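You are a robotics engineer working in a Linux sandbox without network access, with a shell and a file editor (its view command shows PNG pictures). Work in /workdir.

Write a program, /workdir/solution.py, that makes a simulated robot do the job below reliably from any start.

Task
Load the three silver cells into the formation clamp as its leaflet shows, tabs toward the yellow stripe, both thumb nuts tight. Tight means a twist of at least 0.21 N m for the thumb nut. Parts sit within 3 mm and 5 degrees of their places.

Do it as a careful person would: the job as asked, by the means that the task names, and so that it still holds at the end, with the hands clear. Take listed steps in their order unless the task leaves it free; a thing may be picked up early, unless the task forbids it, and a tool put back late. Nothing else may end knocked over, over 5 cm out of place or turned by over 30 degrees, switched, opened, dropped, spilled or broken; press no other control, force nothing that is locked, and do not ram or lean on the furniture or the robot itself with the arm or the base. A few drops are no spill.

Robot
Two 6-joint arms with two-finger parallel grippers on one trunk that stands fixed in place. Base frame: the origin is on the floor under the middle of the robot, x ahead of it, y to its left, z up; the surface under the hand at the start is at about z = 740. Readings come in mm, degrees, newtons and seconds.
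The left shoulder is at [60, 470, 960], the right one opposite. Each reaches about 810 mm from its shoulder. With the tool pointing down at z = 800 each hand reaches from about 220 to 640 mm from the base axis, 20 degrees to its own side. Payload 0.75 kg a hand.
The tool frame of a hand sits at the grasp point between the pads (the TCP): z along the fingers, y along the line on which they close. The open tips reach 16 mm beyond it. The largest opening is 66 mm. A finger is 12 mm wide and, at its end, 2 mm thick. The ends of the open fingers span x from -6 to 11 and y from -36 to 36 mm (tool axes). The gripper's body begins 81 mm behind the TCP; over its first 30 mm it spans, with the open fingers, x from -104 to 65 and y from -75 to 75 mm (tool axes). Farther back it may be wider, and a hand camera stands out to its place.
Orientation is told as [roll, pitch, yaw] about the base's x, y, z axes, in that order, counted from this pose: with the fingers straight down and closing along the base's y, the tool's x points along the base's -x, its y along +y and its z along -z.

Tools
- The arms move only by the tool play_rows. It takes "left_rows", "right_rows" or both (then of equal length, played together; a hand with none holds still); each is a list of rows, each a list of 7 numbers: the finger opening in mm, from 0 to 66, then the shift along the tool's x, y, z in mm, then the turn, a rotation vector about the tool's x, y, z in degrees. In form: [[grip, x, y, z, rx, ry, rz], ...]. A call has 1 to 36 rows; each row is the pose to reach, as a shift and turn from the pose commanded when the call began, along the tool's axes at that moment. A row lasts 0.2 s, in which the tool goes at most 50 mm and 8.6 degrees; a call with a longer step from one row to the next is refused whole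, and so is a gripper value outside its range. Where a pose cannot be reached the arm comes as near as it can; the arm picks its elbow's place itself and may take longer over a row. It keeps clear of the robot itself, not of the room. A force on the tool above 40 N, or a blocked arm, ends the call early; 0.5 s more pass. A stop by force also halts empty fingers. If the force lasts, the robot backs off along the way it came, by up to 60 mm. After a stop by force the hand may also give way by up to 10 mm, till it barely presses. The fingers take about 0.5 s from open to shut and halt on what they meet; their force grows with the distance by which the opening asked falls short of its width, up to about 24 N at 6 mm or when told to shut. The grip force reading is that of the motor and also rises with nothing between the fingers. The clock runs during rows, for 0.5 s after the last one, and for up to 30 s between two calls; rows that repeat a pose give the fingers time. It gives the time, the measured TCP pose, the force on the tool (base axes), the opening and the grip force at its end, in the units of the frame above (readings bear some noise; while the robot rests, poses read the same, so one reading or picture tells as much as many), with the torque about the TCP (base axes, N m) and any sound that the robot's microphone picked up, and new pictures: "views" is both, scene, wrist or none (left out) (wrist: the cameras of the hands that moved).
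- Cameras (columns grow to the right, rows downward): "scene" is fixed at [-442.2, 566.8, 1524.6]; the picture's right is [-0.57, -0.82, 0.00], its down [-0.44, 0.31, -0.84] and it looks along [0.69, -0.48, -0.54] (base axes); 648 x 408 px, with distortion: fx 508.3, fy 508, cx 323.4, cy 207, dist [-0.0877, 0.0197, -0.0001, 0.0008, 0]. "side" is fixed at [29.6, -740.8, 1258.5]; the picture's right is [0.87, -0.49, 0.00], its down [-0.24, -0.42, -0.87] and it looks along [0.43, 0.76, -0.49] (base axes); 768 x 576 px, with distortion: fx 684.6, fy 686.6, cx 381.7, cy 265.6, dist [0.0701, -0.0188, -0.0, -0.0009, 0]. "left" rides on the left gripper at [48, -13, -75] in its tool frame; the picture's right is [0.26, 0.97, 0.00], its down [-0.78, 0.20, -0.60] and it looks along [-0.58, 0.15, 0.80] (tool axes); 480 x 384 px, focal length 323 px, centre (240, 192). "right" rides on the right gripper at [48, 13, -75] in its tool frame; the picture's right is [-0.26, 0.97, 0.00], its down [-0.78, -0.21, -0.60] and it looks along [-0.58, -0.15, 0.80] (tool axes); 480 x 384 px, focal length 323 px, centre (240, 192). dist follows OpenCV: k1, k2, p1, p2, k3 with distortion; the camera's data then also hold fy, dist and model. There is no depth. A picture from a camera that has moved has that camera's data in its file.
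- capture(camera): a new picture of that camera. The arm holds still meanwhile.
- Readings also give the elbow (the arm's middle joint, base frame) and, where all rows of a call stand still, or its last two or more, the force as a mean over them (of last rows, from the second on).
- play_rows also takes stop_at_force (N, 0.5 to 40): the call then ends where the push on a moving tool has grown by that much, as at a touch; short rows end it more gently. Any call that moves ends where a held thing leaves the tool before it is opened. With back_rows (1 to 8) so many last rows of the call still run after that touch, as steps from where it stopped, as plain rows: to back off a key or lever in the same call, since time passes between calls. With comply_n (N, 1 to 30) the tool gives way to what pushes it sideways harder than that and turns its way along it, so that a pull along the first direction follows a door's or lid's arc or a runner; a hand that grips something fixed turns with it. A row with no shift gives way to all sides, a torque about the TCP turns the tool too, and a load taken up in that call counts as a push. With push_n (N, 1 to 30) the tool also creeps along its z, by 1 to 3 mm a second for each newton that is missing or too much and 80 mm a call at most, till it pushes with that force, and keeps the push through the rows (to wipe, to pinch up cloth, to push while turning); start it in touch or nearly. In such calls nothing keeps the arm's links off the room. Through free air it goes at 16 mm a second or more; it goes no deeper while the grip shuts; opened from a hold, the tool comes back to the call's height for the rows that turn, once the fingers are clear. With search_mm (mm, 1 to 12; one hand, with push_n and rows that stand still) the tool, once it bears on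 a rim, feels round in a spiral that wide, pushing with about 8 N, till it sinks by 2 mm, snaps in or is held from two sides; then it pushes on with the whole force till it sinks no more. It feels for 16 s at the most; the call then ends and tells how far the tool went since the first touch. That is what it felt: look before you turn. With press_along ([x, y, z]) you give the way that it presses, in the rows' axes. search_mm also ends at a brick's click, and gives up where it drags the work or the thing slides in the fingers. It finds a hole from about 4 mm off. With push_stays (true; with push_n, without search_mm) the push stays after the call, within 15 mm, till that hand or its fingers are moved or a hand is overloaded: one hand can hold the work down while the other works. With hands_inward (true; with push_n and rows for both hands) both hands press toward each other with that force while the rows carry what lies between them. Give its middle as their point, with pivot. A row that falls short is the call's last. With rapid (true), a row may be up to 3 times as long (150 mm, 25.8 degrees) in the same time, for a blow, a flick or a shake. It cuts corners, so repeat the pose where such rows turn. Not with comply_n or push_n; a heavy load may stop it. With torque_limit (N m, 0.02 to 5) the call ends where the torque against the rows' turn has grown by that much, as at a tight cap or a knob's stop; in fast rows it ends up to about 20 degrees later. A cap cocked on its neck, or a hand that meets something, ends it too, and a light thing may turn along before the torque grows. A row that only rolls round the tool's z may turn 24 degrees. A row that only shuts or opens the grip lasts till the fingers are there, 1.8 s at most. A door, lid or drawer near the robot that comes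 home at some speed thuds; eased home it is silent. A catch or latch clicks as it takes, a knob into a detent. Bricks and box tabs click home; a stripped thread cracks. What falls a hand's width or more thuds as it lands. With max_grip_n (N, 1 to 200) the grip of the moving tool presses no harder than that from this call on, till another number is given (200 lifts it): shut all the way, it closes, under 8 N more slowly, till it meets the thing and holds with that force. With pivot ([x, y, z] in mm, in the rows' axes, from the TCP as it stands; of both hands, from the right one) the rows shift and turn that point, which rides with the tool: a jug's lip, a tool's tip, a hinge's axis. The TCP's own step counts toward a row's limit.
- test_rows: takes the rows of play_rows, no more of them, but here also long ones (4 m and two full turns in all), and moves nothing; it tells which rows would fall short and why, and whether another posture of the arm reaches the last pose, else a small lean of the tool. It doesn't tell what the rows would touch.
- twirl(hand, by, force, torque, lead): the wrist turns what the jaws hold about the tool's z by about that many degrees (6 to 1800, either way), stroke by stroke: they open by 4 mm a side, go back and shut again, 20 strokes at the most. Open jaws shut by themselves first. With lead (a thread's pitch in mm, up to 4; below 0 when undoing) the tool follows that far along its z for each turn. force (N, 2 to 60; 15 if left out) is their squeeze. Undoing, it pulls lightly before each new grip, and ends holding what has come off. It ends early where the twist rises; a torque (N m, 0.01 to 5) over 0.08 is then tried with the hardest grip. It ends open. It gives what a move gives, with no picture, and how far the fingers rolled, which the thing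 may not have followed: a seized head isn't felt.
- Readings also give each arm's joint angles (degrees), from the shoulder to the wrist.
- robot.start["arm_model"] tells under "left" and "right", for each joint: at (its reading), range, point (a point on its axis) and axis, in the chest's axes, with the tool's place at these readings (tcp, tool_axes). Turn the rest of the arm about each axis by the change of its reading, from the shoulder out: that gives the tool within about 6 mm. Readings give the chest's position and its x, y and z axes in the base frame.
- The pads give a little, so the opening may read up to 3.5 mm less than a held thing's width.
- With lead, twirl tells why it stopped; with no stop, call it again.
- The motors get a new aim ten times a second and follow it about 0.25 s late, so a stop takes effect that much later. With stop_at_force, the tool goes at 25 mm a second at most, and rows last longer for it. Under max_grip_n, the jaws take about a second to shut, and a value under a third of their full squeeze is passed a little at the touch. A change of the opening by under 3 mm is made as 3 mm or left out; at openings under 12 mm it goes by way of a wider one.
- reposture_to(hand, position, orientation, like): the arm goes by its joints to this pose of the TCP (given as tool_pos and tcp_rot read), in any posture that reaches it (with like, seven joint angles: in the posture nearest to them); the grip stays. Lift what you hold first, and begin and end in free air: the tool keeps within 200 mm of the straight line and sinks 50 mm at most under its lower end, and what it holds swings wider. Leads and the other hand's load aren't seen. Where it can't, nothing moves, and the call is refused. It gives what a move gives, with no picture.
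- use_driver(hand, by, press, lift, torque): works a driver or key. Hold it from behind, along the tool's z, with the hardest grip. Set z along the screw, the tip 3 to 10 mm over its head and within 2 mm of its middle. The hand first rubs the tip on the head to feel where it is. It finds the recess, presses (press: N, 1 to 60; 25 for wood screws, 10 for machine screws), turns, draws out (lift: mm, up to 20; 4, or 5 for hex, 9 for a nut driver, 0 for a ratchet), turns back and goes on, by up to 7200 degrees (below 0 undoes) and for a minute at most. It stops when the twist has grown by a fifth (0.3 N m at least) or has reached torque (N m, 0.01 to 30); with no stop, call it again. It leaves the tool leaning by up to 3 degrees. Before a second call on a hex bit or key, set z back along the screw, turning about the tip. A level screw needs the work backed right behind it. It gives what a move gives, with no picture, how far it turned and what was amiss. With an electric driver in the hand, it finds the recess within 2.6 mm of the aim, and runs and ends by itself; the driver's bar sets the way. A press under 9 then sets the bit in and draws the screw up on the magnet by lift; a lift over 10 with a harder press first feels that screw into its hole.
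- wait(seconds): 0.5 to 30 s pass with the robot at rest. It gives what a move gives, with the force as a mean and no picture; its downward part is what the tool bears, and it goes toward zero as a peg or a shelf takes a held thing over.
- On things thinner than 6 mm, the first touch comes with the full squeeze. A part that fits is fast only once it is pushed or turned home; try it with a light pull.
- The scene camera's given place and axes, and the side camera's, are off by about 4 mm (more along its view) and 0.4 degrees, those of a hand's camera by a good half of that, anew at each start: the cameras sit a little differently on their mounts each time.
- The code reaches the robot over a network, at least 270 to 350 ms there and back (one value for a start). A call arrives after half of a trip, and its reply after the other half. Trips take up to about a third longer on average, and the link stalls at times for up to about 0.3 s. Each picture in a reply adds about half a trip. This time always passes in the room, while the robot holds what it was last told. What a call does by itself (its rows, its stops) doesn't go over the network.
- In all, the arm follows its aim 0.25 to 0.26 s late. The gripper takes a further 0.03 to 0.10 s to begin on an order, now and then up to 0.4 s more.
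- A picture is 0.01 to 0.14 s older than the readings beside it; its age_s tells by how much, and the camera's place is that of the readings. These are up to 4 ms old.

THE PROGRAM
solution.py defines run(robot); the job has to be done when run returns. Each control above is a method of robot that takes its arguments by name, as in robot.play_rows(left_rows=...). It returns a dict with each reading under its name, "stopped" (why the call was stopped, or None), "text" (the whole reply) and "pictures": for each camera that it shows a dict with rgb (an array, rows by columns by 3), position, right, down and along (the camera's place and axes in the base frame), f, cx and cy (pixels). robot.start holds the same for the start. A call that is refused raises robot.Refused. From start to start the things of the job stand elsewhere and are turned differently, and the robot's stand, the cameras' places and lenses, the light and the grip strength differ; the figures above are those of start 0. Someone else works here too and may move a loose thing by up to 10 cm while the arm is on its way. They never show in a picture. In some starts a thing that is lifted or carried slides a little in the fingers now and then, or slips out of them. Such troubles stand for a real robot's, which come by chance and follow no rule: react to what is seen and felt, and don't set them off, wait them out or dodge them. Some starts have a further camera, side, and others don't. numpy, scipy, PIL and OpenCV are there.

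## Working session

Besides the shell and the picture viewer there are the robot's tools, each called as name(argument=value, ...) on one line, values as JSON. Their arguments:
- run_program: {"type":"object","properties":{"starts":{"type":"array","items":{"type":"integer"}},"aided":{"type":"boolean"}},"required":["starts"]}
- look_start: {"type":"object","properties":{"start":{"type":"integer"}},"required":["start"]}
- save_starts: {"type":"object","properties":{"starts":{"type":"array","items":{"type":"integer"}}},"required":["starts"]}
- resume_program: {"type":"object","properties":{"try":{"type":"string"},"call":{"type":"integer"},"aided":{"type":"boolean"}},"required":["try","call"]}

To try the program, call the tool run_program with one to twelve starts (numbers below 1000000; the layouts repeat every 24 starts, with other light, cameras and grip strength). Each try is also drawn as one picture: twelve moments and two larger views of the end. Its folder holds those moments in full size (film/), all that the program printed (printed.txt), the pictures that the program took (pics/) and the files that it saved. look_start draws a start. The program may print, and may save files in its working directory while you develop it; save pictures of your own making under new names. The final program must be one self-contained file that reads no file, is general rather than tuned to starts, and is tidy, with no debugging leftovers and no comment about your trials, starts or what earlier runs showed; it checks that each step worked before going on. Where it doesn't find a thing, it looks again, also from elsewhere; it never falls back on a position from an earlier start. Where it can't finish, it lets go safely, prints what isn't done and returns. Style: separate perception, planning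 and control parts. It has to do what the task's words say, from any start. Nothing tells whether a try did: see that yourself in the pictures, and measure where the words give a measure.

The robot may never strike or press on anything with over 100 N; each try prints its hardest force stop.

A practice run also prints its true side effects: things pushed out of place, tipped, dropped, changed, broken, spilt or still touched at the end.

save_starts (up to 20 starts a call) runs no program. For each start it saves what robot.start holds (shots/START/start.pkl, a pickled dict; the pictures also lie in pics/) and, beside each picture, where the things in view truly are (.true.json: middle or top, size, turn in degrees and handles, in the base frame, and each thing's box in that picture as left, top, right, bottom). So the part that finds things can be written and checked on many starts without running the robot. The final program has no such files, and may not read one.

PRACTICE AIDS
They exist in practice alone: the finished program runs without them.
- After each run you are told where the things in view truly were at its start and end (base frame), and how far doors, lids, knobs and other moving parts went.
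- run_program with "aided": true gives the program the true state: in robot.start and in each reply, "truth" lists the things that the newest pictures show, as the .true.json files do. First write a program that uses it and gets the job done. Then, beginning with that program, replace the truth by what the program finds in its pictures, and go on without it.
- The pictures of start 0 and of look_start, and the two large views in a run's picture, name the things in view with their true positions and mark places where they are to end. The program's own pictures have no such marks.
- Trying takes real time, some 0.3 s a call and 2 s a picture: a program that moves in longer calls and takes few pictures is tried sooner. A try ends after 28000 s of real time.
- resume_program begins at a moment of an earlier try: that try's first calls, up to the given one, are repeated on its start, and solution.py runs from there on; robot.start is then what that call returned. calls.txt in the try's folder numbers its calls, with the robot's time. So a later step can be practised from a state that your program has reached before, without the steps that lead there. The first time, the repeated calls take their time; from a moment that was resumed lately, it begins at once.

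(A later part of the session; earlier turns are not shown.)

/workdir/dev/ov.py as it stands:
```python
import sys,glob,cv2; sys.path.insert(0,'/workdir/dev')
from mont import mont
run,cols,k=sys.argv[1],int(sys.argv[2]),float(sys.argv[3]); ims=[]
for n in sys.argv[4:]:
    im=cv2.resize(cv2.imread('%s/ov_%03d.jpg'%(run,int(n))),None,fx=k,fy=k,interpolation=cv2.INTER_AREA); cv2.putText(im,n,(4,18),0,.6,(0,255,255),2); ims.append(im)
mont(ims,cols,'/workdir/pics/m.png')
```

```bash
cd /workdir; for d in runs/034_*; do cp -rl $d/pics $d/raw; done; df -h . | tail -1; cat dev/lg.sh; for s in 48 50; do echo "== $s"; grep -n "SETBACK\|discover\|plan ===\|Traceback" runs/034_start$s/log.txt | cut -c1-330 | tail -32; done
```

```text
/dev/vda        252G  4.6G   77G   6% /
#!/bin/bash
# lg.sh run from to [width]: log lines between two call numbers
awk -v a=$2 -v b=$3 '{split(substr($1,2),x,"/"); if (x[1]+0>=a && x[1]+0<=b) print}' /workdir/runs/$1/log.txt | grep -v -E "CKPT|TEXT" | sed -E 's/ t[0-9]+\]/]/; s/ \([0-9]+ calls\)//; s/, / /g' | cut -c1-${4:-200}
== 48
476:[525/207 t0] !!! SETBACK the spring is not where it was
480:[528/208 t0] discover 0.0s 
481:[528/208 t0] discover 0.0s 
486:[534/211 t0] discover 0.0s 
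490:[540/214 t0] discover 0.0s 
501:[561/224 t0] discover 2.3s spring(-83.1 -389.6 -9.0 y8.8 t0.0) 78/188
502:[561/224 t0] discover 1.7s 
503:[561/224 t0] plan === spring right grip(0, 0, 14) lean 16 skew 0 cost 4.1 final True (-83.1 -389.6 -9.0 y53.8 t0.0) -> (0.9 -70.3 59.5 y90.3 t0.0) (33 calls)
505:[564/225 t0] discover 0.0s 
506:[564/225 t0] !!! SETBACK the spring is not where it was
510:[567/226 t0] discover 0.0s 
515:[573/229 t0] discover 0.0s 
526:[594/239 t0] discover 2.4s 
529:[599/241 t0] discover 3.4s 
540:[620/251 t0] discover 0.1s 
551:[641/261 t0] discover 5.0s spring(37.2 -321.5 11.1 y-89.8 t128.4) 106/193
554:[646/263 t0] discover 0.0s 
555:[646/263 t0] discover 6.3s nut(32.8 -330.6 -8.0 y-56.3 t0.0) 150/303
559:[652/266 t0] discover 0.0s 
560:[652/266 t0] discover 0.0s 
564:[658/269 t0] discover 0.0s 
575:[679/279 t0] discover 2.5s 
578:[684/281 t0] discover 3.7s 
589:[705/291 t0] discover 0.1s 
600:[726/301 t0] discover 3.3s nut(31.9 -328.6 -6.7 y-22.3 t9.2) 107/252
605:[735/305 t0] discover 0.0s 
612:[748/311 t0] discover 2.2s 
615:[753/313 t0] discover 3.2s 
626:[774/323 t0] discover 0.1s 
637:[795/333 t0] discover 0.1s 
638:[795/333 t0] !!! SETBACK no spring was found within reach
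639:[795/333 t0] Traceback (most recent call last):
== 50
13:[28/12 t72] discover 25.6s carrier(-8.0 215.6 -0.2 y-0.0 t0.0) 763/874 carrier(-180.1 290.7 -0.1 y-7.2 t0.0) 552/666 carrier(100.7 215.5 -0.1 y0.1 t0.1) 585/674 cell(-120.8 -175.5 6.2 y0.1 t0.1) 653/730 cell(-12.0 -175.5 6.3 y0.2 t0.0) 598/734 cell(96.6 -175.4 6.3 y-0.0 t0.0) 495/564 plate(112.5 -0.5 0.0 y0.1 t0.1) 604/764 ba
15:[28/12 t72] plan === carrier left grip(0, -12.0, 4.5) lean 0 skew 0 cost 6.0 final False (-180.1 290.7 -0.1 y-7.2 t0.0) -> (-151.0 111.0 0.0 y-60.0 t0.0) (0 calls)
33:[49/17 t0] plan === carrier right grip(0, -12.0, 4.5) lean 0 skew 0 cost 1.0 final True (-151.3 108.2 -0.7 y-59.6 t0.2) -> (-0.4 -0.2 15.0 y0.0 t0.0) (0 calls)
73:[83/29 t0] plan === cell right grip(0, -12.0, 2) lean 0 skew 0 cost 1.0 final True (-120.4 -176.3 6.3 y-0.0 t0.0) -> (-0.1 -0.3 23.0 y-0.3 t0.0) (0 calls)
100:[106/37 t0] plan === carrier left grip(0, -12.0, 4.5) lean 4 skew 0 cost 6.1 final False (-8.1 215.9 -0.2 y-0.2 t0.1) -> (-123.0 139.0 0.0 y-75.0 t0.0) (0 calls)
118:[129/42 t0] plan === carrier right grip(0, -12.0, 4.5) lean 0 skew 0 cost 1.0 final True (-123.6 138.4 -0.3 y-74.8 t0.3) -> (-0.6 -0.6 27.0 y0.1 t0.0) (0 calls)
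184:[185/61 t0] plan === cell right grip(0, -12.0, 2) lean 0 skew 0 cost 1.0 final True (-12.2 -176.2 6.4 y0.2 t0.0) -> (-0.5 -0.0 35.0 y0.0 t0.0) (0 calls)
211:[208/69 t0] plan === carrier left grip(-37, 30, 4.5) lean 12 skew 0 cost 8.1 final False (100.5 216.1 -0.0 y0.1 t0.2) -> (-151.0 111.0 0.0 y-45.0 t0.0) (0 calls)
229:[229/74 t0] plan === carrier right grip(0, -12.0, 4.5) lean 0 skew 0 cost 1.0 final True (-149.2 107.7 -0.1 y-45.8 t0.2) -> (-0.5 -0.3 39.0 y-0.2 t0.0) (0 calls)
284:[273/90 t0] plan === cell right grip(0, -12.0, 2) lean 0 skew 0 cost 1.0 final True (96.4 -175.4 6.3 y-0.1 t0.0) -> (-0.2 -0.7 47.0 y-0.3 t0.0) (0 calls)
311:[296/98 t0] plan === plate right grip(-37, 30, 4.5) lean 16 skew 0 cost 6.8 final True (112.1 -1.0 0.3 y0.0 t0.3) -> (-0.3 -0.6 51.5 y-0.1 t0.0) (0 calls)
345:[323/108 t0] plan === spring right grip(0, 0, 14) lean 16 skew 0 cost 1.6 final True (-203.0 -282.3 -9.0 y0.0 t0.0) -> (-0.0 69.4 59.5 y104.9 t0.0) (0 calls)
410:[381/130 t0] discover 1.0s spring(-89.4 -373.3 -8.9 y-11.8 t0.0) 168/193
414:[387/133 t0] discover 1.0s spring(-89.5 -373.3 -8.9 y-15.9 t0.0) 187/204
415:[387/133 t0] !!! SETBACK no spring was found within reach
416:[387/133 t0] Traceback (most recent call last):
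```

View /workdir/runs/034_start48/film.png

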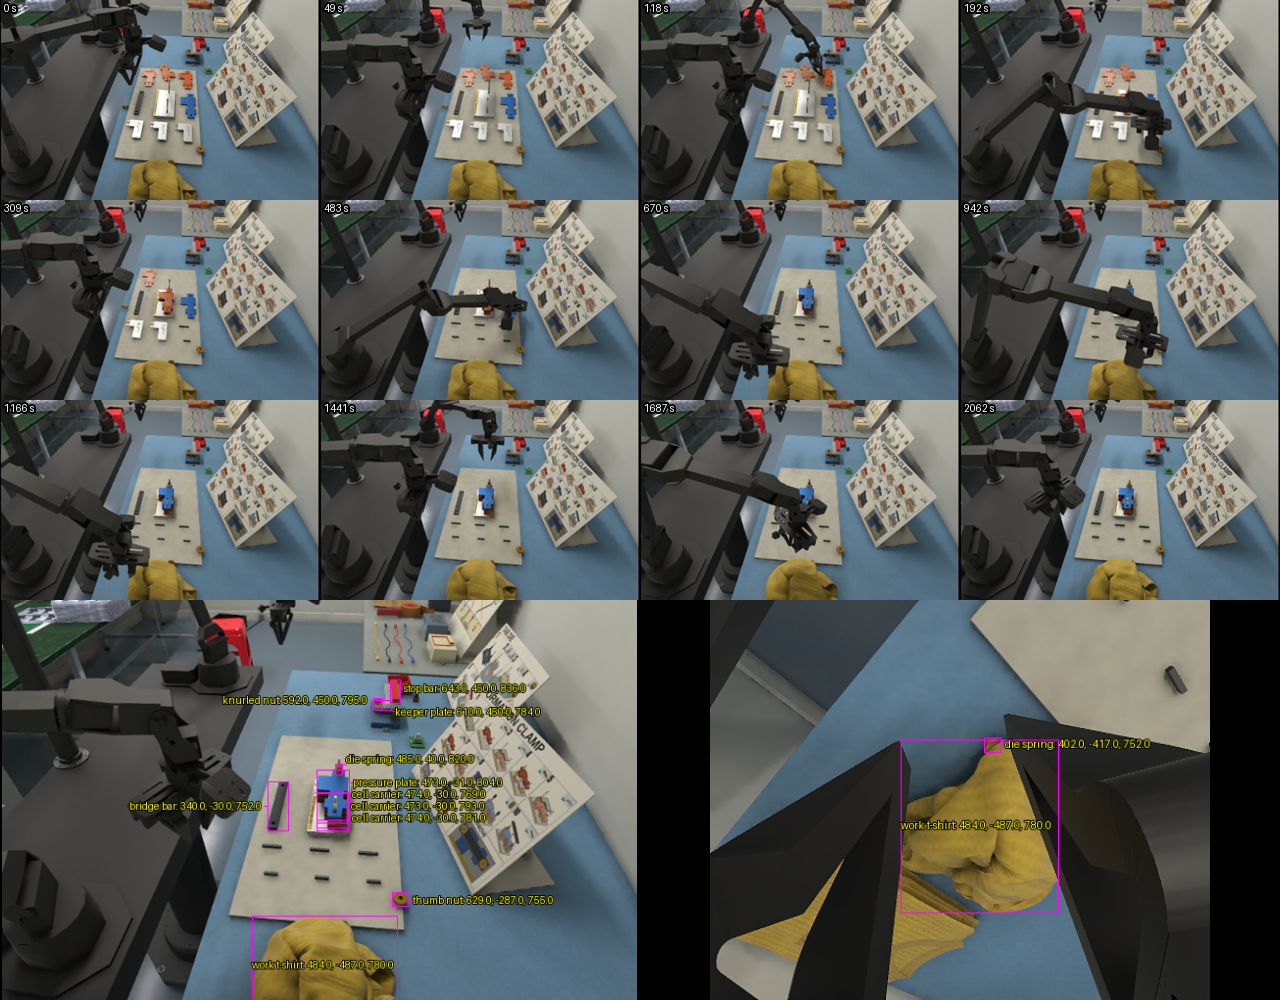

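```bash
cd /workdir && dev/lg.sh 034_start48 0 60 330 | head -40; grep -n "SETBACK\|discover.*(\|plan ===" runs/034_start48/log.txt | cut -c1-250 | head -30; dev/lg.sh 034_start50 345 390 250
```

```text
[4/1] look r (-167 -83 305) corr -1.9 2.2 0.6 boa 188/190 bas 364/470 | bas(0.4 0.5 0.0 y-0.3 t0.0)
[6/2] look r (-106 -335 176) corr 0.6 -2.1 -1.7 boa 165/177 bas 384/507 | bas(0.5 -0.4 -0.0 y0.0 t0.0)
[8/3] look r (-197 -134 170) corr -2.2 -1.2 -0.2 boa 123/137 bas 161/201 | bas(0.2 0.0 -0.1 y-0.1 t0.0)
[10/4] look r (-21 -127 181) corr 0.5 -0.2 0.3 boa 80/80 | 
[12/5] look r (-50 -359 178) corr 0.2 0.4 0.0 boa 43/52 | 
[14/6] look r (-93 -391 185) corr 0.3 -0.2 -0.1 boa 48/53 | 
[16/7] look r (-214 -299 208) corr -1.5 0.4 -0.3 boa 103/113 | 
[19/8] look l (-170 144 305) corr 1.2 -1.5 3.0 boa 171/178 bas 353/446 | bas(0.1 -0.1 -0.1 y-0.1 t0.0)
[21/9] look l (-91 334 177) corr -1.1 1.0 0.3 boa 153/166 bas 377/513 | bas(0.2 0.4 -0.1 y-0.0 t0.0)
[23/10] look l (-206 41 179) corr -0.8 -1.2 1.6 boa 121/138 bas 269/346 | bas(-0.4 0.4 -0.1 y-0.0 t0.0)
[25/11] look l (-19 118 182) corr 0.5 0.8 0.6 boa 73/84 bas 18/21 | 
[27/12] look l (-193 257 209) corr -1.2 -0.5 -0.0 boa 100/111 | 
[28/12] discover 25.1s carrier(-116.6 215.8 -0.3 y-0.0 t0.0) 718/823 carrier(-31.0 277.1 -0.2 y-167.6 t0.1) 586/689 carrier(100.6 215.6 -0.1 y-0.1 t0.1) 588/694 cell(-120.8 -175.3 6.2 y0.0 t0.1) 673/750 cell(-12.0 -175.3 6.3 y-0.1 t0.0) 583/732 cell(96.7 -175.2 6.3 y0.0 t0.0) 479/528 plate(112.4 -0.2 0.1 y0.0 t0.0) 604/762 bar(-
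[28/12] plan === carrier left grip(-37 30 4.5) lean 20 skew 0 cost 5.8 final True (100.6 215.6 -0.1 y-0.1 t0.1) -> (-0.2 -0.0 15.0 y-0.0 t0.0)
[31/13] look l (64 248 36) corr 1.6 0.2 -1.0 car 125/135 car 115/116 | 
[32/13] glide [-1.2 1.9 -3.2] [0.4 0.5 0.1]
[33/14] look l (63 248 13) corr -0.0 -0.0 -0.2 car 65/82 car 78/80 | 
[34/14] align True [-1.0 0.1 -2.2] [0.5 0.6 0.2]
[35/14] glide [0.6 -0.5 1.2] [-0.2 -0.2 -0.1]
[36/14] sink [0.0 0.0 0.7] [-0.2 -0.2 -0.1] z=2.7 F=[-0.9 -0.4 5.1]
[37/14] set_grip (0 200) -> 53.3 f=30.3
[38/14] glide [-1.8 1.9 -5.0] [0.5 0.4 -0.4]
[39/15]   held 68/70 change [-0.0 0.3 -0.3] [0.4 -0.3 0.8] open 53.3
[39/15] look l (63 249 26) corr 0.2 0.1 0.1 car 109/122 car 68/70 | car(98.2 218.1 22.8 y-1.4 t0.9)
[41/16]   held 68/69 change [0.1 -0.1 -0.1] [-0.1 0.7 -0.3] open 53.3
[41/16] look l (-38 30 120) corr 0.0 -0.2 -0.3 boa 33/34 bas 23/23 car 68/69 cel 28/32 bar 75/95 spr 66/68 | car(-2.0 0.5 118.0 y0.2 t0.3)
[42/16] glide [-0.3 -0.2 -0.0] [0.0 0.1 0.3]
[43/17]   held 68/69 change [0.0 -0.0 -0.0] [-0.1 0.1 -0.1] open 53.3
[43/17] look l (-36 30 113) corr 0.3 -0.0 -0.1 boa 34/34 bas 21/21 car 68/69 cel 29/30 bar 74/92 spr 65/68 | car(-0.2 -0.1 110.9 y0.3 t0.1)
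[43/17] align True [0.1 -0.1 1.9] [-0.1 -0.0 0.4]
[44/17] feel [1.1 0.7 -1.3] [0.3 0.4 0.1] z=95.7 F=[-8.5 12.0 -0.3]
[45/18]   held 65/68 change [0.1 -0.0 -0.2] [-0.1 0.3 -0.0] open 53.3
[45/18] look l (-35 31 99) corr 0.0 0.1 -0.0 boa 34/34 bas 21/21 car 65/68 cel 19/22 bar 73/91 spr 56/60 | car(0.9 0.8 95.9 y0.1 t0.3)
[47/18] align True [0.9 -0.2 -0.3] [-0.0 0.2 -0.0]
[48/18] feel [0.8 -0.3 5.7] [-0.0 0.2 0.3] z=87.7 F=[-12.6 17.9 2.7]
[49/19]   held 68/68 change [0.6 -0.0 -1.4] [-0.2 1.8 -0.1] open 53.3
[49/19] look l (-35 30 90) corr 0.1 -0.0 -0.0 boa 33/33 bas 21/21 car 68/68 cel 18/19 bar 67/87 spr 42/46 | car(0.8 -0.2 89.1 y0.2 t1.6)
[50/19] glide [0.9 -0.3 0.7] [-0.2 -0.0 -0.1]
[51/20]   held 68/68 change [0.0 0.0 -0.0] [0.0 0.1 -0.0] open 53.3
[51/20] look l (-35 30 97) corr 0.1 0.0 0.1 boa 33/33 bas 21/21 car 68/68 cel 19/19 bar 70/89 spr 58/68 | car(0.8 -0.3 95.3 y-0.2 t0.2)
13:[28/12 t68] discover 25.1s carrier(-116.6 215.8 -0.3 y-0.0 t0.0) 718/823 carrier(-31.0 277.1 -0.2 y-167.6 t0.1) 586/689 carrier(100.6 215.6 -0.1 y-0.1 t0.1) 588/694 cell(-120.8 -175.3 6.2 y0.0 t0.1) 673/750 cell(-12.0 -175.3 6.3 y-0.1 t0.0) 583/73
15:[28/12 t68] plan === carrier left grip(-37, 30, 4.5) lean 20 skew 0 cost 5.8 final True (100.6 215.6 -0.1 y-0.1 t0.1) -> (-0.2 -0.0 15.0 y-0.0 t0.0) (0 calls)
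59:[64/25 t0] plan === cell right grip(0, -12.0, 2) lean 16 skew 0 cost 2.6 final True (96.7 -175.2 6.3 y0.0 t0.0) -> (0.4 0.2 23.0 y0.2 t0.0) (0 calls)
86:[91/33 t0] plan === carrier left grip(-37, 30, 4.5) lean 20 skew 0 cost 5.6 final True (-31.1 276.9 -0.2 y-167.7 t0.1) -> (0.1 -0.1 27.0 y0.0 t0.0) (0 calls)
123:[124/44 t0] plan === cell right grip(0, -12.0, 2) lean 16 skew 0 cost 2.6 final True (-120.8 -175.3 6.2 y0.0 t0.1) -> (0.7 -0.3 35.0 y0.1 t0.0) (0 calls)
150:[150/52 t0] plan === carrier left grip(-37, 30, 4.5) lean 16 skew 0 cost 6.5 final True (-116.6 215.8 -0.3 y-0.0 t0.0) -> (0.1 -0.2 39.0 y0.1 t0.0) (0 calls)
184:[180/62 t0] plan === cell right grip(0, -12.0, 2) lean 16 skew 0 cost 2.6 final True (-11.9 -176.3 6.6 y0.2 t0.2) -> (0.3 -0.3 47.0 y0.4 t0.0) (0 calls)
211:[205/70 t0] plan === plate right grip(0, -12.0, 4.5) lean 40 skew 9 cost 17.9 final True (112.0 -0.3 0.2 y-0.1 t0.1) -> (-0.0 -0.4 51.5 y0.1 t0.0) (0 calls)
245:[237/80 t0] plan === spring right grip(0, 0, 14) lean 48 skew 12 cost 19.7 final False (-223.5 -32.8 0.3 y73.4 t90.0) -> (-130.0 195.0 0.0 y135.0 t0.0) (0 calls)
263:[257/85 t0] plan === spring left grip(0, 0, 14) lean 16 skew 0 cost 1.5 final True (-130.0 195.9 -0.3 y-29.4 t0.7) -> (0.3 68.8 59.5 y59.8 t0.0) (0 calls)
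296:[293/96 t0] discover 1.1s spring(-82.4 -386.7 -9.0 y11.5 t0.0) 68/68
303:[301/100 t0] discover 4.0s nut(32.7 -324.8 -5.6 y-56.1 t33.1) 181/279
308:[308/103 t0] discover 1.2s spring(-82.6 -386.8 -9.0 y-19.0 t0.0) 64/68
315:[316/107 t0] discover 4.6s nut(32.3 -324.3 -4.2 y-61.1 t37.6) 183/279
321:[325/111 t0] discover 1.2s spring(-82.5 -386.5 -9.0 y-14.2 t0.0) 63/68
328:[333/115 t0] discover 2.7s spring(21.8 -332.2 0.8 y100.6 t90.0) 108/190
331:[337/117 t0] discover 1.2s spring(-82.6 -386.6 -9.0 y-18.4 t0.0) 63/68
338:[345/121 t0] discover 2.7s nut(33.5 -324.7 -6.4 y-66.9 t28.8) 164/279
341:[349/123 t0] discover 1.2s spring(-82.6 -386.7 -9.0 y-14.2 t0.0) 68/68
348:[357/127 t0] discover 2.5s nut(32.3 -324.2 -4.0 y-59.5 t37.7) 189/279
351:[361/129 t0] discover 1.2s spring(-82.6 -387.0 -9.0 y-11.1 t0.0) 67/68
358:[369/133 t0] discover 4.7s nut(32.4 -324.3 -4.3 y-60.9 t37.4) 190/279
364:[378/137 t0] discover 1.2s spring(-82.3 -386.8 -9.0 y-10.2 t0.0) 65/68
371:[386/141 t0] discover 5.0s spring(21.9 -332.0 0.8 y100.2 t90.0) 112/190
377:[395/145 t0] discover 1.1s spring(-82.4 -387.1 -9.0 y-10.3 t0.0) 67/68
384:[403/149 t0] discover 5.4s spring(22.0 -329.9 0.8 y94.6 t90.0) 103/197
392:[414/154 t0] discover 1.2s spring(-82.5 -386.8 -9.0 y-12.7 t0.0) 66/68
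399:[422/158 t0] discover 4.4s spring(21.6 -333.1 2.4 y107.4 t90.0) 106/203
404:[429/161 t0] discover 1.2s spring(-82.5 -387.0 -9.0 y-10.9 t0.0) 66/68
411:[437/165 t0] discover 2.5s nut(32.5 -323.6 -3.1 y11.3 t40.2) 171/279
[346/114] align False [-1.7 -0.4 -1.8] [-1.0 1.9 0.1]
[347/114] feel [0.3 1.1 3.0] [-0.7 1.0 0.3] z=85.0 F=[1.1 0.9 4.4]
[348/115]   held 28/37 change [-0.2 -0.4 1.1] [0.9 1.0 0.2] open 16.3
[348/115] look r (1 71 99) corr -0.1 0.1 -0.1 bas 94/109 car 0/19 pla 62/63 bar 19/29 spr 28/37 | bas(-0.2 -0.6 -0.4 y-0.0 t0.2) pla(-0.3 -0.7 51.5 y-0.1 t0.3) spr(0.1 71.1 83.8 y105.2 t0.5)
[349/115] feel [2.2 2.2 19.0] [0.7 -0.9 -0.4] z=80.8 F=[-5.3 -3.9 18.1]
[350/116]   held 28/36 change [-1.4 -0.1 -1.0] [1.0 -2.4 0.3] open 16.3
[350/116] look r (3 71 96) corr -0.2 0.0 -0.0 boa 16/16 bas 93/109 pla 61/62 bar 19/28 spr 28/36 | bas(-0.1 -0.6 -0.4 y-0.0 t0.2) pla(-0.2 -0.6 51.5 y-0.2 t0.2) spr(0.2 71.3 81.3 y104.6 t2.0)
[351/116] glide [0.2 1.5 -1.8] [-0.3 0.0 0.0]
[352/117]   held 27/35 change [0.4 0.0 -1.1] [0.6 -0.2 0.2] open 16.3
[352/117] look r (3 71 100) corr 0.2 -0.1 0.1 boa 16/16 bas 94/108 car 1/16 pla 66/70 bar 21/30 spr 27/35 | bas(-0.2 -0.5 -0.4 y-0.0 t0.2) pla(-0.4 -0.4 51.5 y-0.1 t0.2) spr(0.3 70.7 85.8 y105.1 t0.5)
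[353/117] feel [1.9 1.8 18.5] [0.8 -0.8 -0.2] z=82.3 F=[-8.3 -9.1 13.6]
[354/118]   held 24/35 change [-0.3 0.2 -1.5] [-0.0 -0.8 -0.0] open 16.3
[354/118] look r (3 71 96) corr -0.3 0.0 -0.1 boa 15/16 bas 93/107 pla 62/66 bar 21/30 spr 24/35 | bas(-0.1 -0.5 -0.3 y-0.1 t0.2) pla(-0.2 -0.5 51.5 y-0.1 t0.2)
[355/118] glide [-1.0 0.1 -1.5] [-0.2 0.0 -0.0]
[356/119]   held 25/35 change [-0.1 0.2 0.2] [0.6 -0.6 0.2] open 16.3
[356/119] look r (2 70 100) corr 0.1 -0.0 0.1 boa 16/16 bas 95/107 pla 68/73 bar 22/31 spr 25/35 | bas(-0.2 -0.5 -0.3 y-0.1 t0.2) pla(-0.3 -0.4 51.5 y-0.1 t0.3)
[357/119] feel [1.4 1.4 18.5] [0.6 -0.5 0.0] z=83.3 F=[-2.4 -1.8 14.7]
[358/120]   held 28/35 change [-0.0 0.2 -1.0] [-0.1 -0.7 -0.1] open 16.3
[358/120] look r (4 72 96) corr -0.1 -0.1 -0.1 bas 92/106 pla 63/68 bar 21/30 spr 28/35 | bas(-0.1 -0.4 -0.3 y-0.1 t0.2) pla(-0.2 -0.3 51.5 y-0.2 t0.2) spr(0.8 70.6 84.2 y104.9 t0.3)
[359/120] glide [-0.5 0.4 -1.3] [0.0 0.2 0.1]
[360/121]   held 31/35 change [-0.3 0.1 0.6] [0.4 -1.1 0.1] open 16.3
[360/121] look r (2 71 100) corr -0.0 0.1 0.1 boa 16/16 bas 94/108 pla 66/71 bar 22/31 spr 31/35 | bas(-0.1 -0.4 -0.4 y-0.1 t0.2) pla(-0.2 -0.3 51.5 y-0.2 t0.2) spr(-0.5 69.9 87.3 y105.0 t1.4)
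[361/121] feel [1.3 0.8 18.2] [0.1 -0.1 -0.4] z=83.5 F=[-2.6 -2.0 14.7]
[362/122]   held 34/35 change [1.0 -0.6 -2.7] [-0.8 1.0 -0.2] open 16.3
[362/122] look r (4 72 96) corr 0.0 0.0 -0.1 bas 87/106 pla 66/69 bar 36/58 spr 34/35 | bas(-0.1 -0.4 -0.4 y-0.1 t0.2) pla(-0.1 -0.3 51.5 y-0.2 t0.2) spr(1.0 71.1 86.4 y104.5 t1.3)
[363/122] glide [0.1 0.5 -0.8] [-0.3 -0.1 0.1]
[364/123]   held 27/34 change [0.0 0.2 0.3] [-0.3 0.3 -0.2] open 16.3
[364/123] look r (3 70 101) corr 0.0 -0.1 0.1 bas 95/107 pla 66/76 bar 22/31 spr 27/34 | bas(-0.1 -0.3 -0.4 y-0.2 t0.2) pla(-0.2 -0.2 51.5 y-0.2 t0.2) spr(0.5 69.8 90.3 y105.0 t0.8)
[364/123] align True [0.4 0.1 -0.0] [-0.6 -0.5 0.2]
[365/123] feel [0.3 0.0 3.8] [0.2 -0.1 -0.2] z=85.8 F=[-7.5 -7.3 0.9]
[366/124]   held 26/35 change [-0.1 0.2 -0.1] [-0.1 -0.5 -0.1] open 16.3
[366/124] look r (3 70 96) corr -0.1 0.1 -0.1 bas 90/105 pla 61/69 bar 21/30 spr 26/35 | bas(-0.1 -0.3 -0.3 y-0.1 t0.2) pla(-0.2 -0.2 51.5 y-0.2 t0.3) spr(0.3 69.6 85.7 y104.7 t0.3)
[367/124] feel [0.2 -0.0 0.6] [-0.0 0.4 -0.5] z=64.3 F=[1.4 2.4 2.1]
[368/125]   held 29/32 change [0.2 -0.0 -0.2] [-0.1 0.4 -0.1] open 16.3
[368/125] look r (3 70 75) corr -0.0 0.0 0.1 bas 79/93 pla 63/68 bar 21/30 spr 29/32 | bas(-0.0 -0.3 -0.3 y-0.1 t0.2) pla(-0.2 -0.2 51.5 y-0.3 t0.2) spr(0.4 69.7 64.6 y104.4 t0.1)
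[369/125] feel [0.3 -0.1 2.5] [-0.1 -0.2 0.2] z=59.0 F=[-6.9 -6.6 2.7]
[370/126]   held 30/30 change [0.1 -0.1 0.0] [0.3 -0.0 0.1] open 16.3
[370/126] look r (3 70 69) corr -0.1 0.0 -0.2 bas 68/89 pla 65/69 bar 22/31 spr 30/30 | bas(-0.1 -0.3 -0.3 y-0.2 t0.2) pla(-0.0 -0.3 51.5 y-0.2 t0.3) spr(0.4 69.7 58.8 y105.1 t0.2)
[372/126] set_grip (31.5,) -> 31.4 f=0.1
[373/126] glide [-0.4 -2.0 -3.9] [-0.6 0.1 0.3]
[374/127] look r (3 67 94) corr 0.0 -0.1 0.5 bas 120/147 pla 81/98 bar 34/43 spr 57/62 | bas(-0.1 -0.1 -0.3 y-0.2 t0.1) pla(-0.2 -0.3 51.5 y-0.3 t0.2)
[377/128] look r (-160 -357 148) corr -0.0 -0.1 -0.0 boa 24/24 | 
[379/129] look r (-158 -416 138) corr 0.5 0.5 -0.2 boa 76/108 nut 91/93 nut 89/93 | 
[381/130] look r (-107 -451 138) corr -0.2 0.3 0.2 boa 4/17 bas 102/184 car 32/42 bar 104/115 nut 78/87 | bas(-0.0 -0.1 -0.3 y-0.2 t0.1) car(-0.3 0.9 15.1 y-0.8 t0.0)
[381/130] discover 1.0s spring(-89.4 -373.3 -8.9 y-11.8 t0.0) 168/193
[383/131] look r (-162 -354 141) corr -0.0 0.2 0.0 boa 32/32 | 
[385/132] look r (-159 -412 139) corr 0.3 0.4 -0.0 boa 73/108 nut 92/93 nut 87/93 | 
[387/133] look r (-108 -447 140) corr -0.2 0.1 -0.0 boa 4/17 bas 113/196 car 47/57 bar 137/157 nut 75/78 | bas(0.1 -0.0 -0.3 y-0.2 t0.1) car(-0.0 0.8 15.1 y-0.6 t0.0)
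[387/133] discover 1.0s spring(-89.5 -373.3 -8.9 y-15.9 t0.0) 187/204
[387/133] !!! SETBACK no spring was found within reach
[387/133] Traceback (most recent call last):
```

```bash
cd /workdir && python3 dev/ov.py runs/034_start48 3 0.5 2 3 4 5 6 7 205 206 207
```

```text
(no output)
```

View /workdir/pics/m.png

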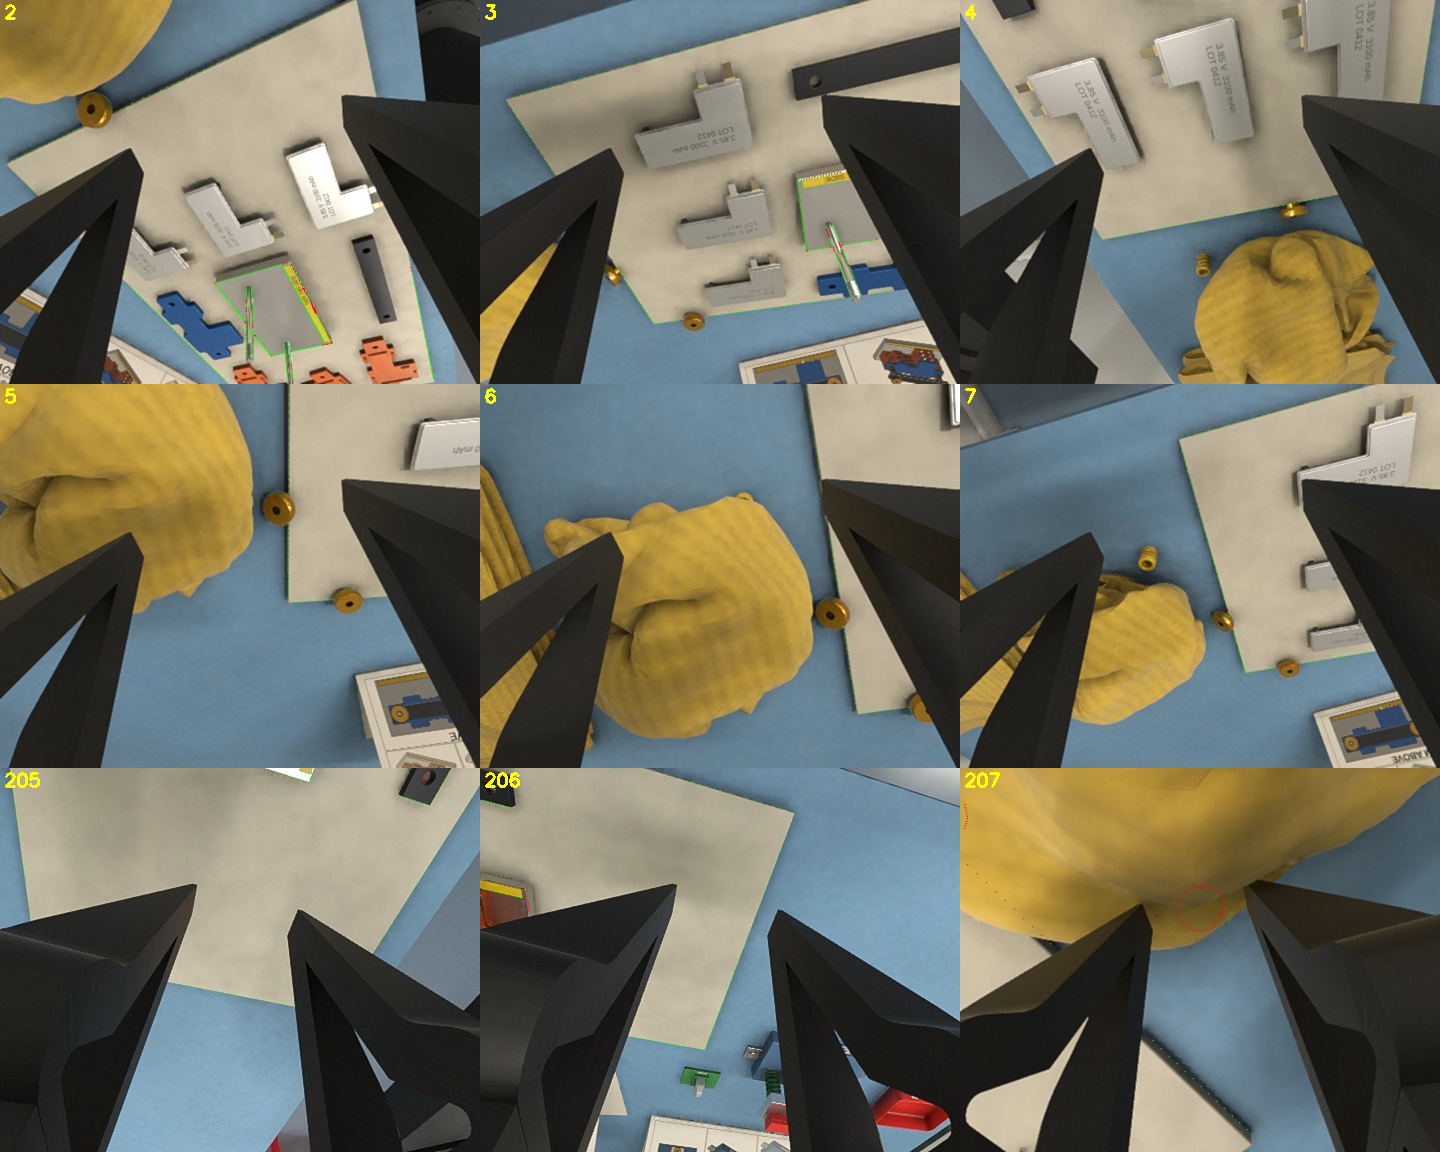

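```bash
cd /workdir && python3 dev/ov.py runs/034_start50 3 0.5 4 5 6 7 128 129 130; cp pics/m.png pics/m1.png; grep -n "plan ===\|SETBACK" runs/034_start56/log.txt | tail -8 | cut -c1-220; tail -22 runs/034_start56/log.txt | cut -c1-220
```

```text
357:[333/114 t0] plan === spring left grip(0, 0, 14) lean 16 skew 0 cost 2.6 final True (-206.3 -4.0 -8.9 y-74.5 t0.2) -> (-0.5 69.9 59.5 y60.1 t0.0) (0 calls)
388:[364/123 t0] plan === spring right grip(0, 0, 14) lean 48 skew 12 cost 17.4 final False (183.7 -212.8 0.4 y-90.9 t87.3) -> (-60.0 -225.0 0.0 y90.0 t0.0) (0 calls)
407:[387/128 t0] plan === spring right grip(0, 0, 14) lean 8 skew 0 cost 0.4 final True (-64.5 -224.8 -0.3 y-75.4 t1.0) -> (-0.3 -70.1 59.5 y89.9 t0.0) (0 calls)
435:[410/136 t0] plan === bar right grip(0, 0, 4.5) lean 20 skew 0 cost 3.9 final True (-145.6 -0.2 -0.2 y-180.0 t0.1) -> (-0.0 -0.7 85.2 y179.8 t0.0) (0 calls)
467:[440/147 t0] plan === nut right grip(0, 0, 9.5) lean 44 skew 0 cost 10.1 final True (156.7 -293.9 -4.7 y79.6 t32.9) -> (0.1 69.3 99.0 y164.9 t0.0) (6 calls)
492:[467/154 t0] !!! SETBACK a nut is not on its post
498:[470/155 t0] plan === nut left grip(0, 0, 9.5) lean 16 skew 0 cost 5.3 final True (0.0 69.3 98.8 y-150.0 t0.0) -> (1.6 69.2 99.0 y-105.7 t0.0) (0 calls)
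501:[474/156 t0] !!! SETBACK the nut is not where it was
    ~~~~~~~~~~~~^^^^^^^^^^^^^^^^^^^^^^^^^^^^^^^^^^^^^^^^^^^^^^^^^^
  File "solution.py", line 1942, in examine
    self.scene.discover(views)
    ~~~~~~~~~~~~~~~~~~~^^^^^^^
  File "solution.py", line 2474, in _disc
    old=list(self.parts); t=_time.process_time(); r=_discover(self,*a,**k)
                                                    ~~~~~~~~~^^^^^^^^^^^^^
  File "solution.py", line 1106, in discover
    found = [find_round_part(views, spot, kinds, self.things, Relief(self.things)) for spot in spots]
             ~~~~~~~~~~~~~~~^^^^^^^^^^^^^^^^^^^^^^^^^^^^^^^^^^^^^^^^^^^^^^^^^^^^^^
  File "solution.py", line 832, in find_round_part
    return best_fit([view for view in views if view.shows(view.project(spot))], guesses, known, relief)
  File "solution.py", line 780, in best_fit
    fit_poses(views, [thing], known + [thing], reaches=(12, 6))
    ~~~~~~~~~^^^^^^^^^^^^^^^^^^^^^^^^^^^^^^^^^^^^^^^^^^^^^^^^^^
  File "solution.py", line 611, in fit_poses
    priors = frames()
  File "solution.py", line 609, in frames
    return [views[0].camera] + [thing.pose for thing in things]
            ~~~~~^^^
IndexError: list index out of range
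```

View /workdir/pics/m1.png

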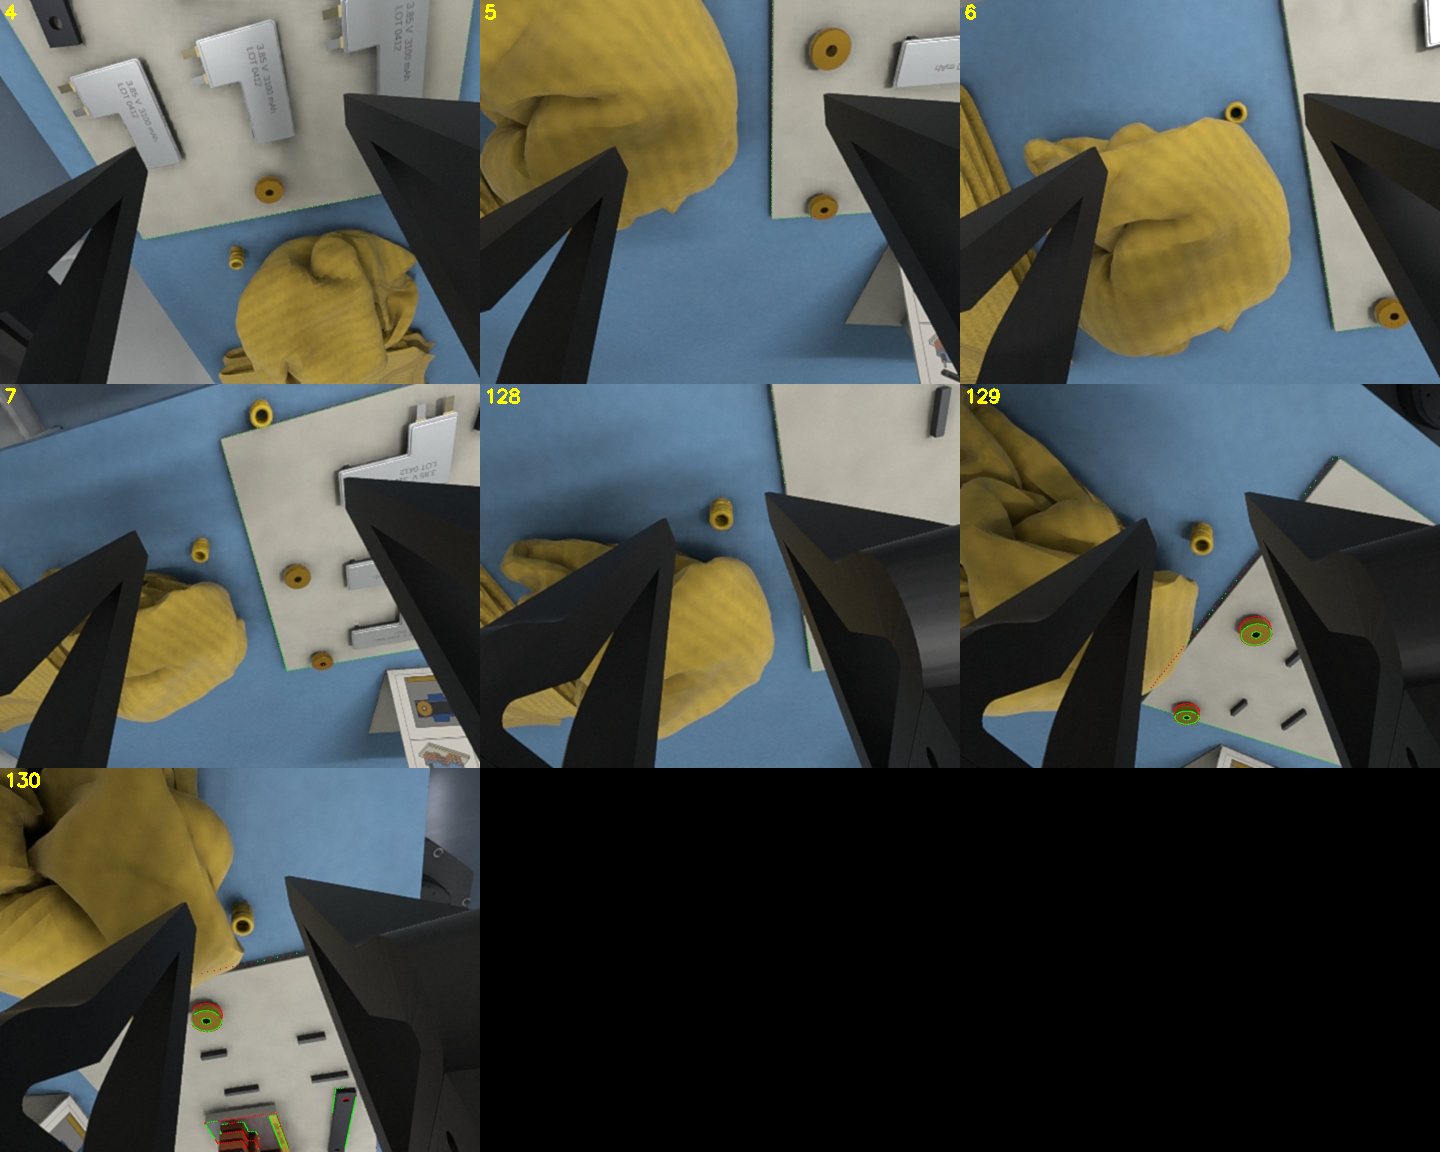

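```bash
cd /workdir && dev/lg.sh 034_start56 434 485 230; python3 dev/ov.py runs/034_start56 3 0.5 145 146 147 148 149 150 151 152 153 154 155 156
```

```text
[434/144] look r (1 -2 120) corr -0.1 0.2 0.3 bas 120/144 pla 83/121 bar 117/119 | bas(-0.0 -0.7 -0.3 y-0.1 t0.1) pla(-0.8 -0.2 51.4 y0.2 t0.1)
[436/145] look r (84 -275 139) corr 0.2 0.1 -0.2 boa 37/38 nut 79/93 | 
[438/146] look r (86 -333 139) corr 0.8 0.1 0.4 boa 25/29 nut 89/93 | 
[440/147] look r (175 -315 154) corr 0.3 -0.1 0.4 boa 62/66 nut 93/93 | 
[440/147] discover 2.5s nut(156.7 -293.9 -4.7 y-55.4 t32.9) 258/279
[440/147] plan === nut right grip(0 0 9.5) lean 44 skew 0 cost 10.1 final True (156.7 -293.9 -4.7 y79.6 t32.9) -> (0.1 69.3 99.0 y164.9 t0.0)
[442/148] look r (164 -285 42) corr -0.0 0.4 -0.1 boa 19/22 nut 56/65 nut 89/93 | 
[443/148] glide [1.1 -0.1 1.5] [-0.1 -0.4 0.2]
[444/149] look r (164 -292 16) corr 0.1 -0.0 0.0 boa 15/16 nut 69/69 nut 87/93 | 
[444/149] align True [1.1 -0.2 1.3] [0.4 0.6 -0.2]
[445/149] glide [0.1 -0.4 -0.1] [0.0 0.3 -0.4]
[446/149] sink [-0.5 -0.0 -0.5] [-0.1 -0.1 0.2] z=-2.2 F=[13.9 4.8 4.7]
[447/149] set_grip (0 200) -> 28.6 f=25.8
[448/149] glide [-2.2 -1.4 -6.3] [-0.0 0.5 0.0]
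[449/150]   held 65/69 change [0.1 -0.4 -0.8] [-0.2 -0.9 -0.2] open 28.6
[449/150] look r (160 -290 18) corr 0.1 0.2 -0.0 nut 27/27 nut 65/69 | nut(154.7 -289.2 17.1 y79.7 t34.3)
[452/151]   held 69/69 change [0.2 0.2 -0.3] [-0.4 0.2 -0.4] open 28.6
[452/151] look r (3 75 131) corr -0.1 0.2 0.1 boa 33/33 bas 19/28 pla 30/62 bar 41/43 nut 69/69 | pla(-0.7 -0.3 51.4 y0.2 t0.1) bar(0.3 -0.8 84.9 y-180.0 t0.1) nut(1.8 70.3 127.5 y165.1 t1.2)
[453/151] glide [-0.1 -1.1 0.5] [0.1 -0.0 -0.3]
[454/152]   held 69/69 change [0.2 0.1 -0.3] [-0.3 -0.0 -0.3] open 28.6
[454/152] look r (1 72 115) corr -0.1 -0.1 -0.0 boa 17/17 bas 16/24 pla 27/49 bar 29/29 nut 69/69 | pla(-0.7 -0.2 51.4 y0.2 t0.1) bar(0.3 -0.8 84.9 y180.0 t0.1) nut(0.0 68.0 111.8 y164.7 t0.4)
[456/152] align True [-0.6 0.5 -0.4] [0.4 0.3 0.0]
[457/152] feel [-0.1 -0.1 0.9] [-0.1 -0.1 0.3] z=98.9 F=[-6.7 -3.3 3.7]
[458/153]   held 70/70 change [0.1 0.1 0.3] [-0.3 -0.4 -0.3] open 28.6
[458/153] look r (1 74 102) corr -0.1 0.1 0.1 pla 24/33 bar 25/25 nut 70/70 | nut(-0.0 69.5 99.0 y165.2 t0.8)
[463/153] screw (60 15)[0.25] -> 59 False tips [-0.0 10.6 14.0] tw=0.06 open 13.4
[465/153] set_grip (44.0,) -> 43.6 f=0.1
[466/153] glide [1.7 -1.2 2.5] [0.2 -0.1 -0.2]
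[467/154] look r (2 77 146) corr -0.9 0.2 1.0 boa 94/94 bas 54/102 pla 40/40 nut 20/93 | bas(0.5 -0.7 -0.3 y-0.6 t0.1) pla(-0.4 -0.8 51.5 y-0.3 t0.1)
[467/154] !!! SETBACK a nut is not on its post
[468/154] set_grip (np.float64(44.0),) -> 43.6 f=0.0
[469/154] glide [1.3 -0.6 -2.3] [0.2 0.2 0.2]
[470/155] look r (4 77 190) corr -0.1 0.1 0.4 boa 92/92 bas 61/112 pla 44/44 nut 33/93 | bas(0.7 -0.8 -0.3 y-0.7 t0.1) pla(-0.1 -0.9 51.5 y-0.6 t0.1)
[470/155] discover 0.0s 
[470/155] recover !!! recovered
[470/155] plan === nut left grip(0 0 9.5) lean 16 skew 0 cost 5.3 final True (0.0 69.3 98.8 y-150.0 t0.0) -> (1.6 69.2 99.0 y-105.7 t0.0)
[474/156] look l (-3 69 136) corr 0.6 -1.3 0.9 boa 72/72 bas 69/108 pla 35/35 bar 46/59 nut 12/93 | bas(1.0 -0.8 -0.3 y-0.6 t0.1) pla(0.2 -0.7 51.5 y-0.6 t0.1) bar(0.6 -0.7 84.7 y179.0 t0.1)
[474/156] discover 0.0s 
[474/156] !!! SETBACK the nut is not where it was
[475/156] set_grip (np.float64(44.0),) -> 44.4 f=0.0
[476/156] glide [-0.6 -0.7 -0.4] [-0.2 -0.1 -0.4]
[477/157] look l (-2 66 181) corr -0.4 -0.1 0.1 boa 81/81 bas 72/100 pla 40/71 bar 54/71 | bas(1.0 -0.6 -0.3 y-0.6 t0.1) pla(0.2 -0.8 51.5 y-0.6 t0.1) bar(0.5 -0.7 84.6 y179.0 t0.1)
[477/157] discover 0.0s 
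[477/157] recover !!! recovered
[479/158] look l (-69 110 143) corr -0.3 0.0 0.4 boa 58/58 bas 75/109 car 18/42 pla 47/47 bar 86/101 spr 31/31 | bas(1.2 -0.5 -0.3 y-0.7 t0.1) pla(0.2 -0.9 51.5 y-0.6 t0.1) bar(0.7 -1.0 84.5 y179.0 t0.2) spr(1.3 69.5 59.7 y59.4 t0
[481/159] look l (-19 151 144) corr 0.1 -0.2 0.5 boa 94/95 bas 155/241 car 28/39 pla 117/154 bar 138/152 spr 27/27 nut 25/27 | bas(1.0 -0.3 -0.3 y-0.7 t0.1) car(1.3 0.3 15.2 y-0.7 t0.2) pla(0.3 -0.8 51.5 y-0.5 t0.1) bar(0.9 -1.4 8
[484/160] look r (-81 13 117) corr -0.1 0.3 -0.2 boa 52/53 bas 132/183 car 8/66 pla 86/95 bar 75/84 spr 34/34 spr 20/20 | bas(1.3 -0.2 -0.2 y-0.7 t0.1) pla(0.2 -0.8 51.5 y-0.6 t0.1) bar(1.0 -1.2 84.3 y179.1 t0.5) spr(1.4 70.2 59.8
[484/160] Traceback (most recent call last):
```

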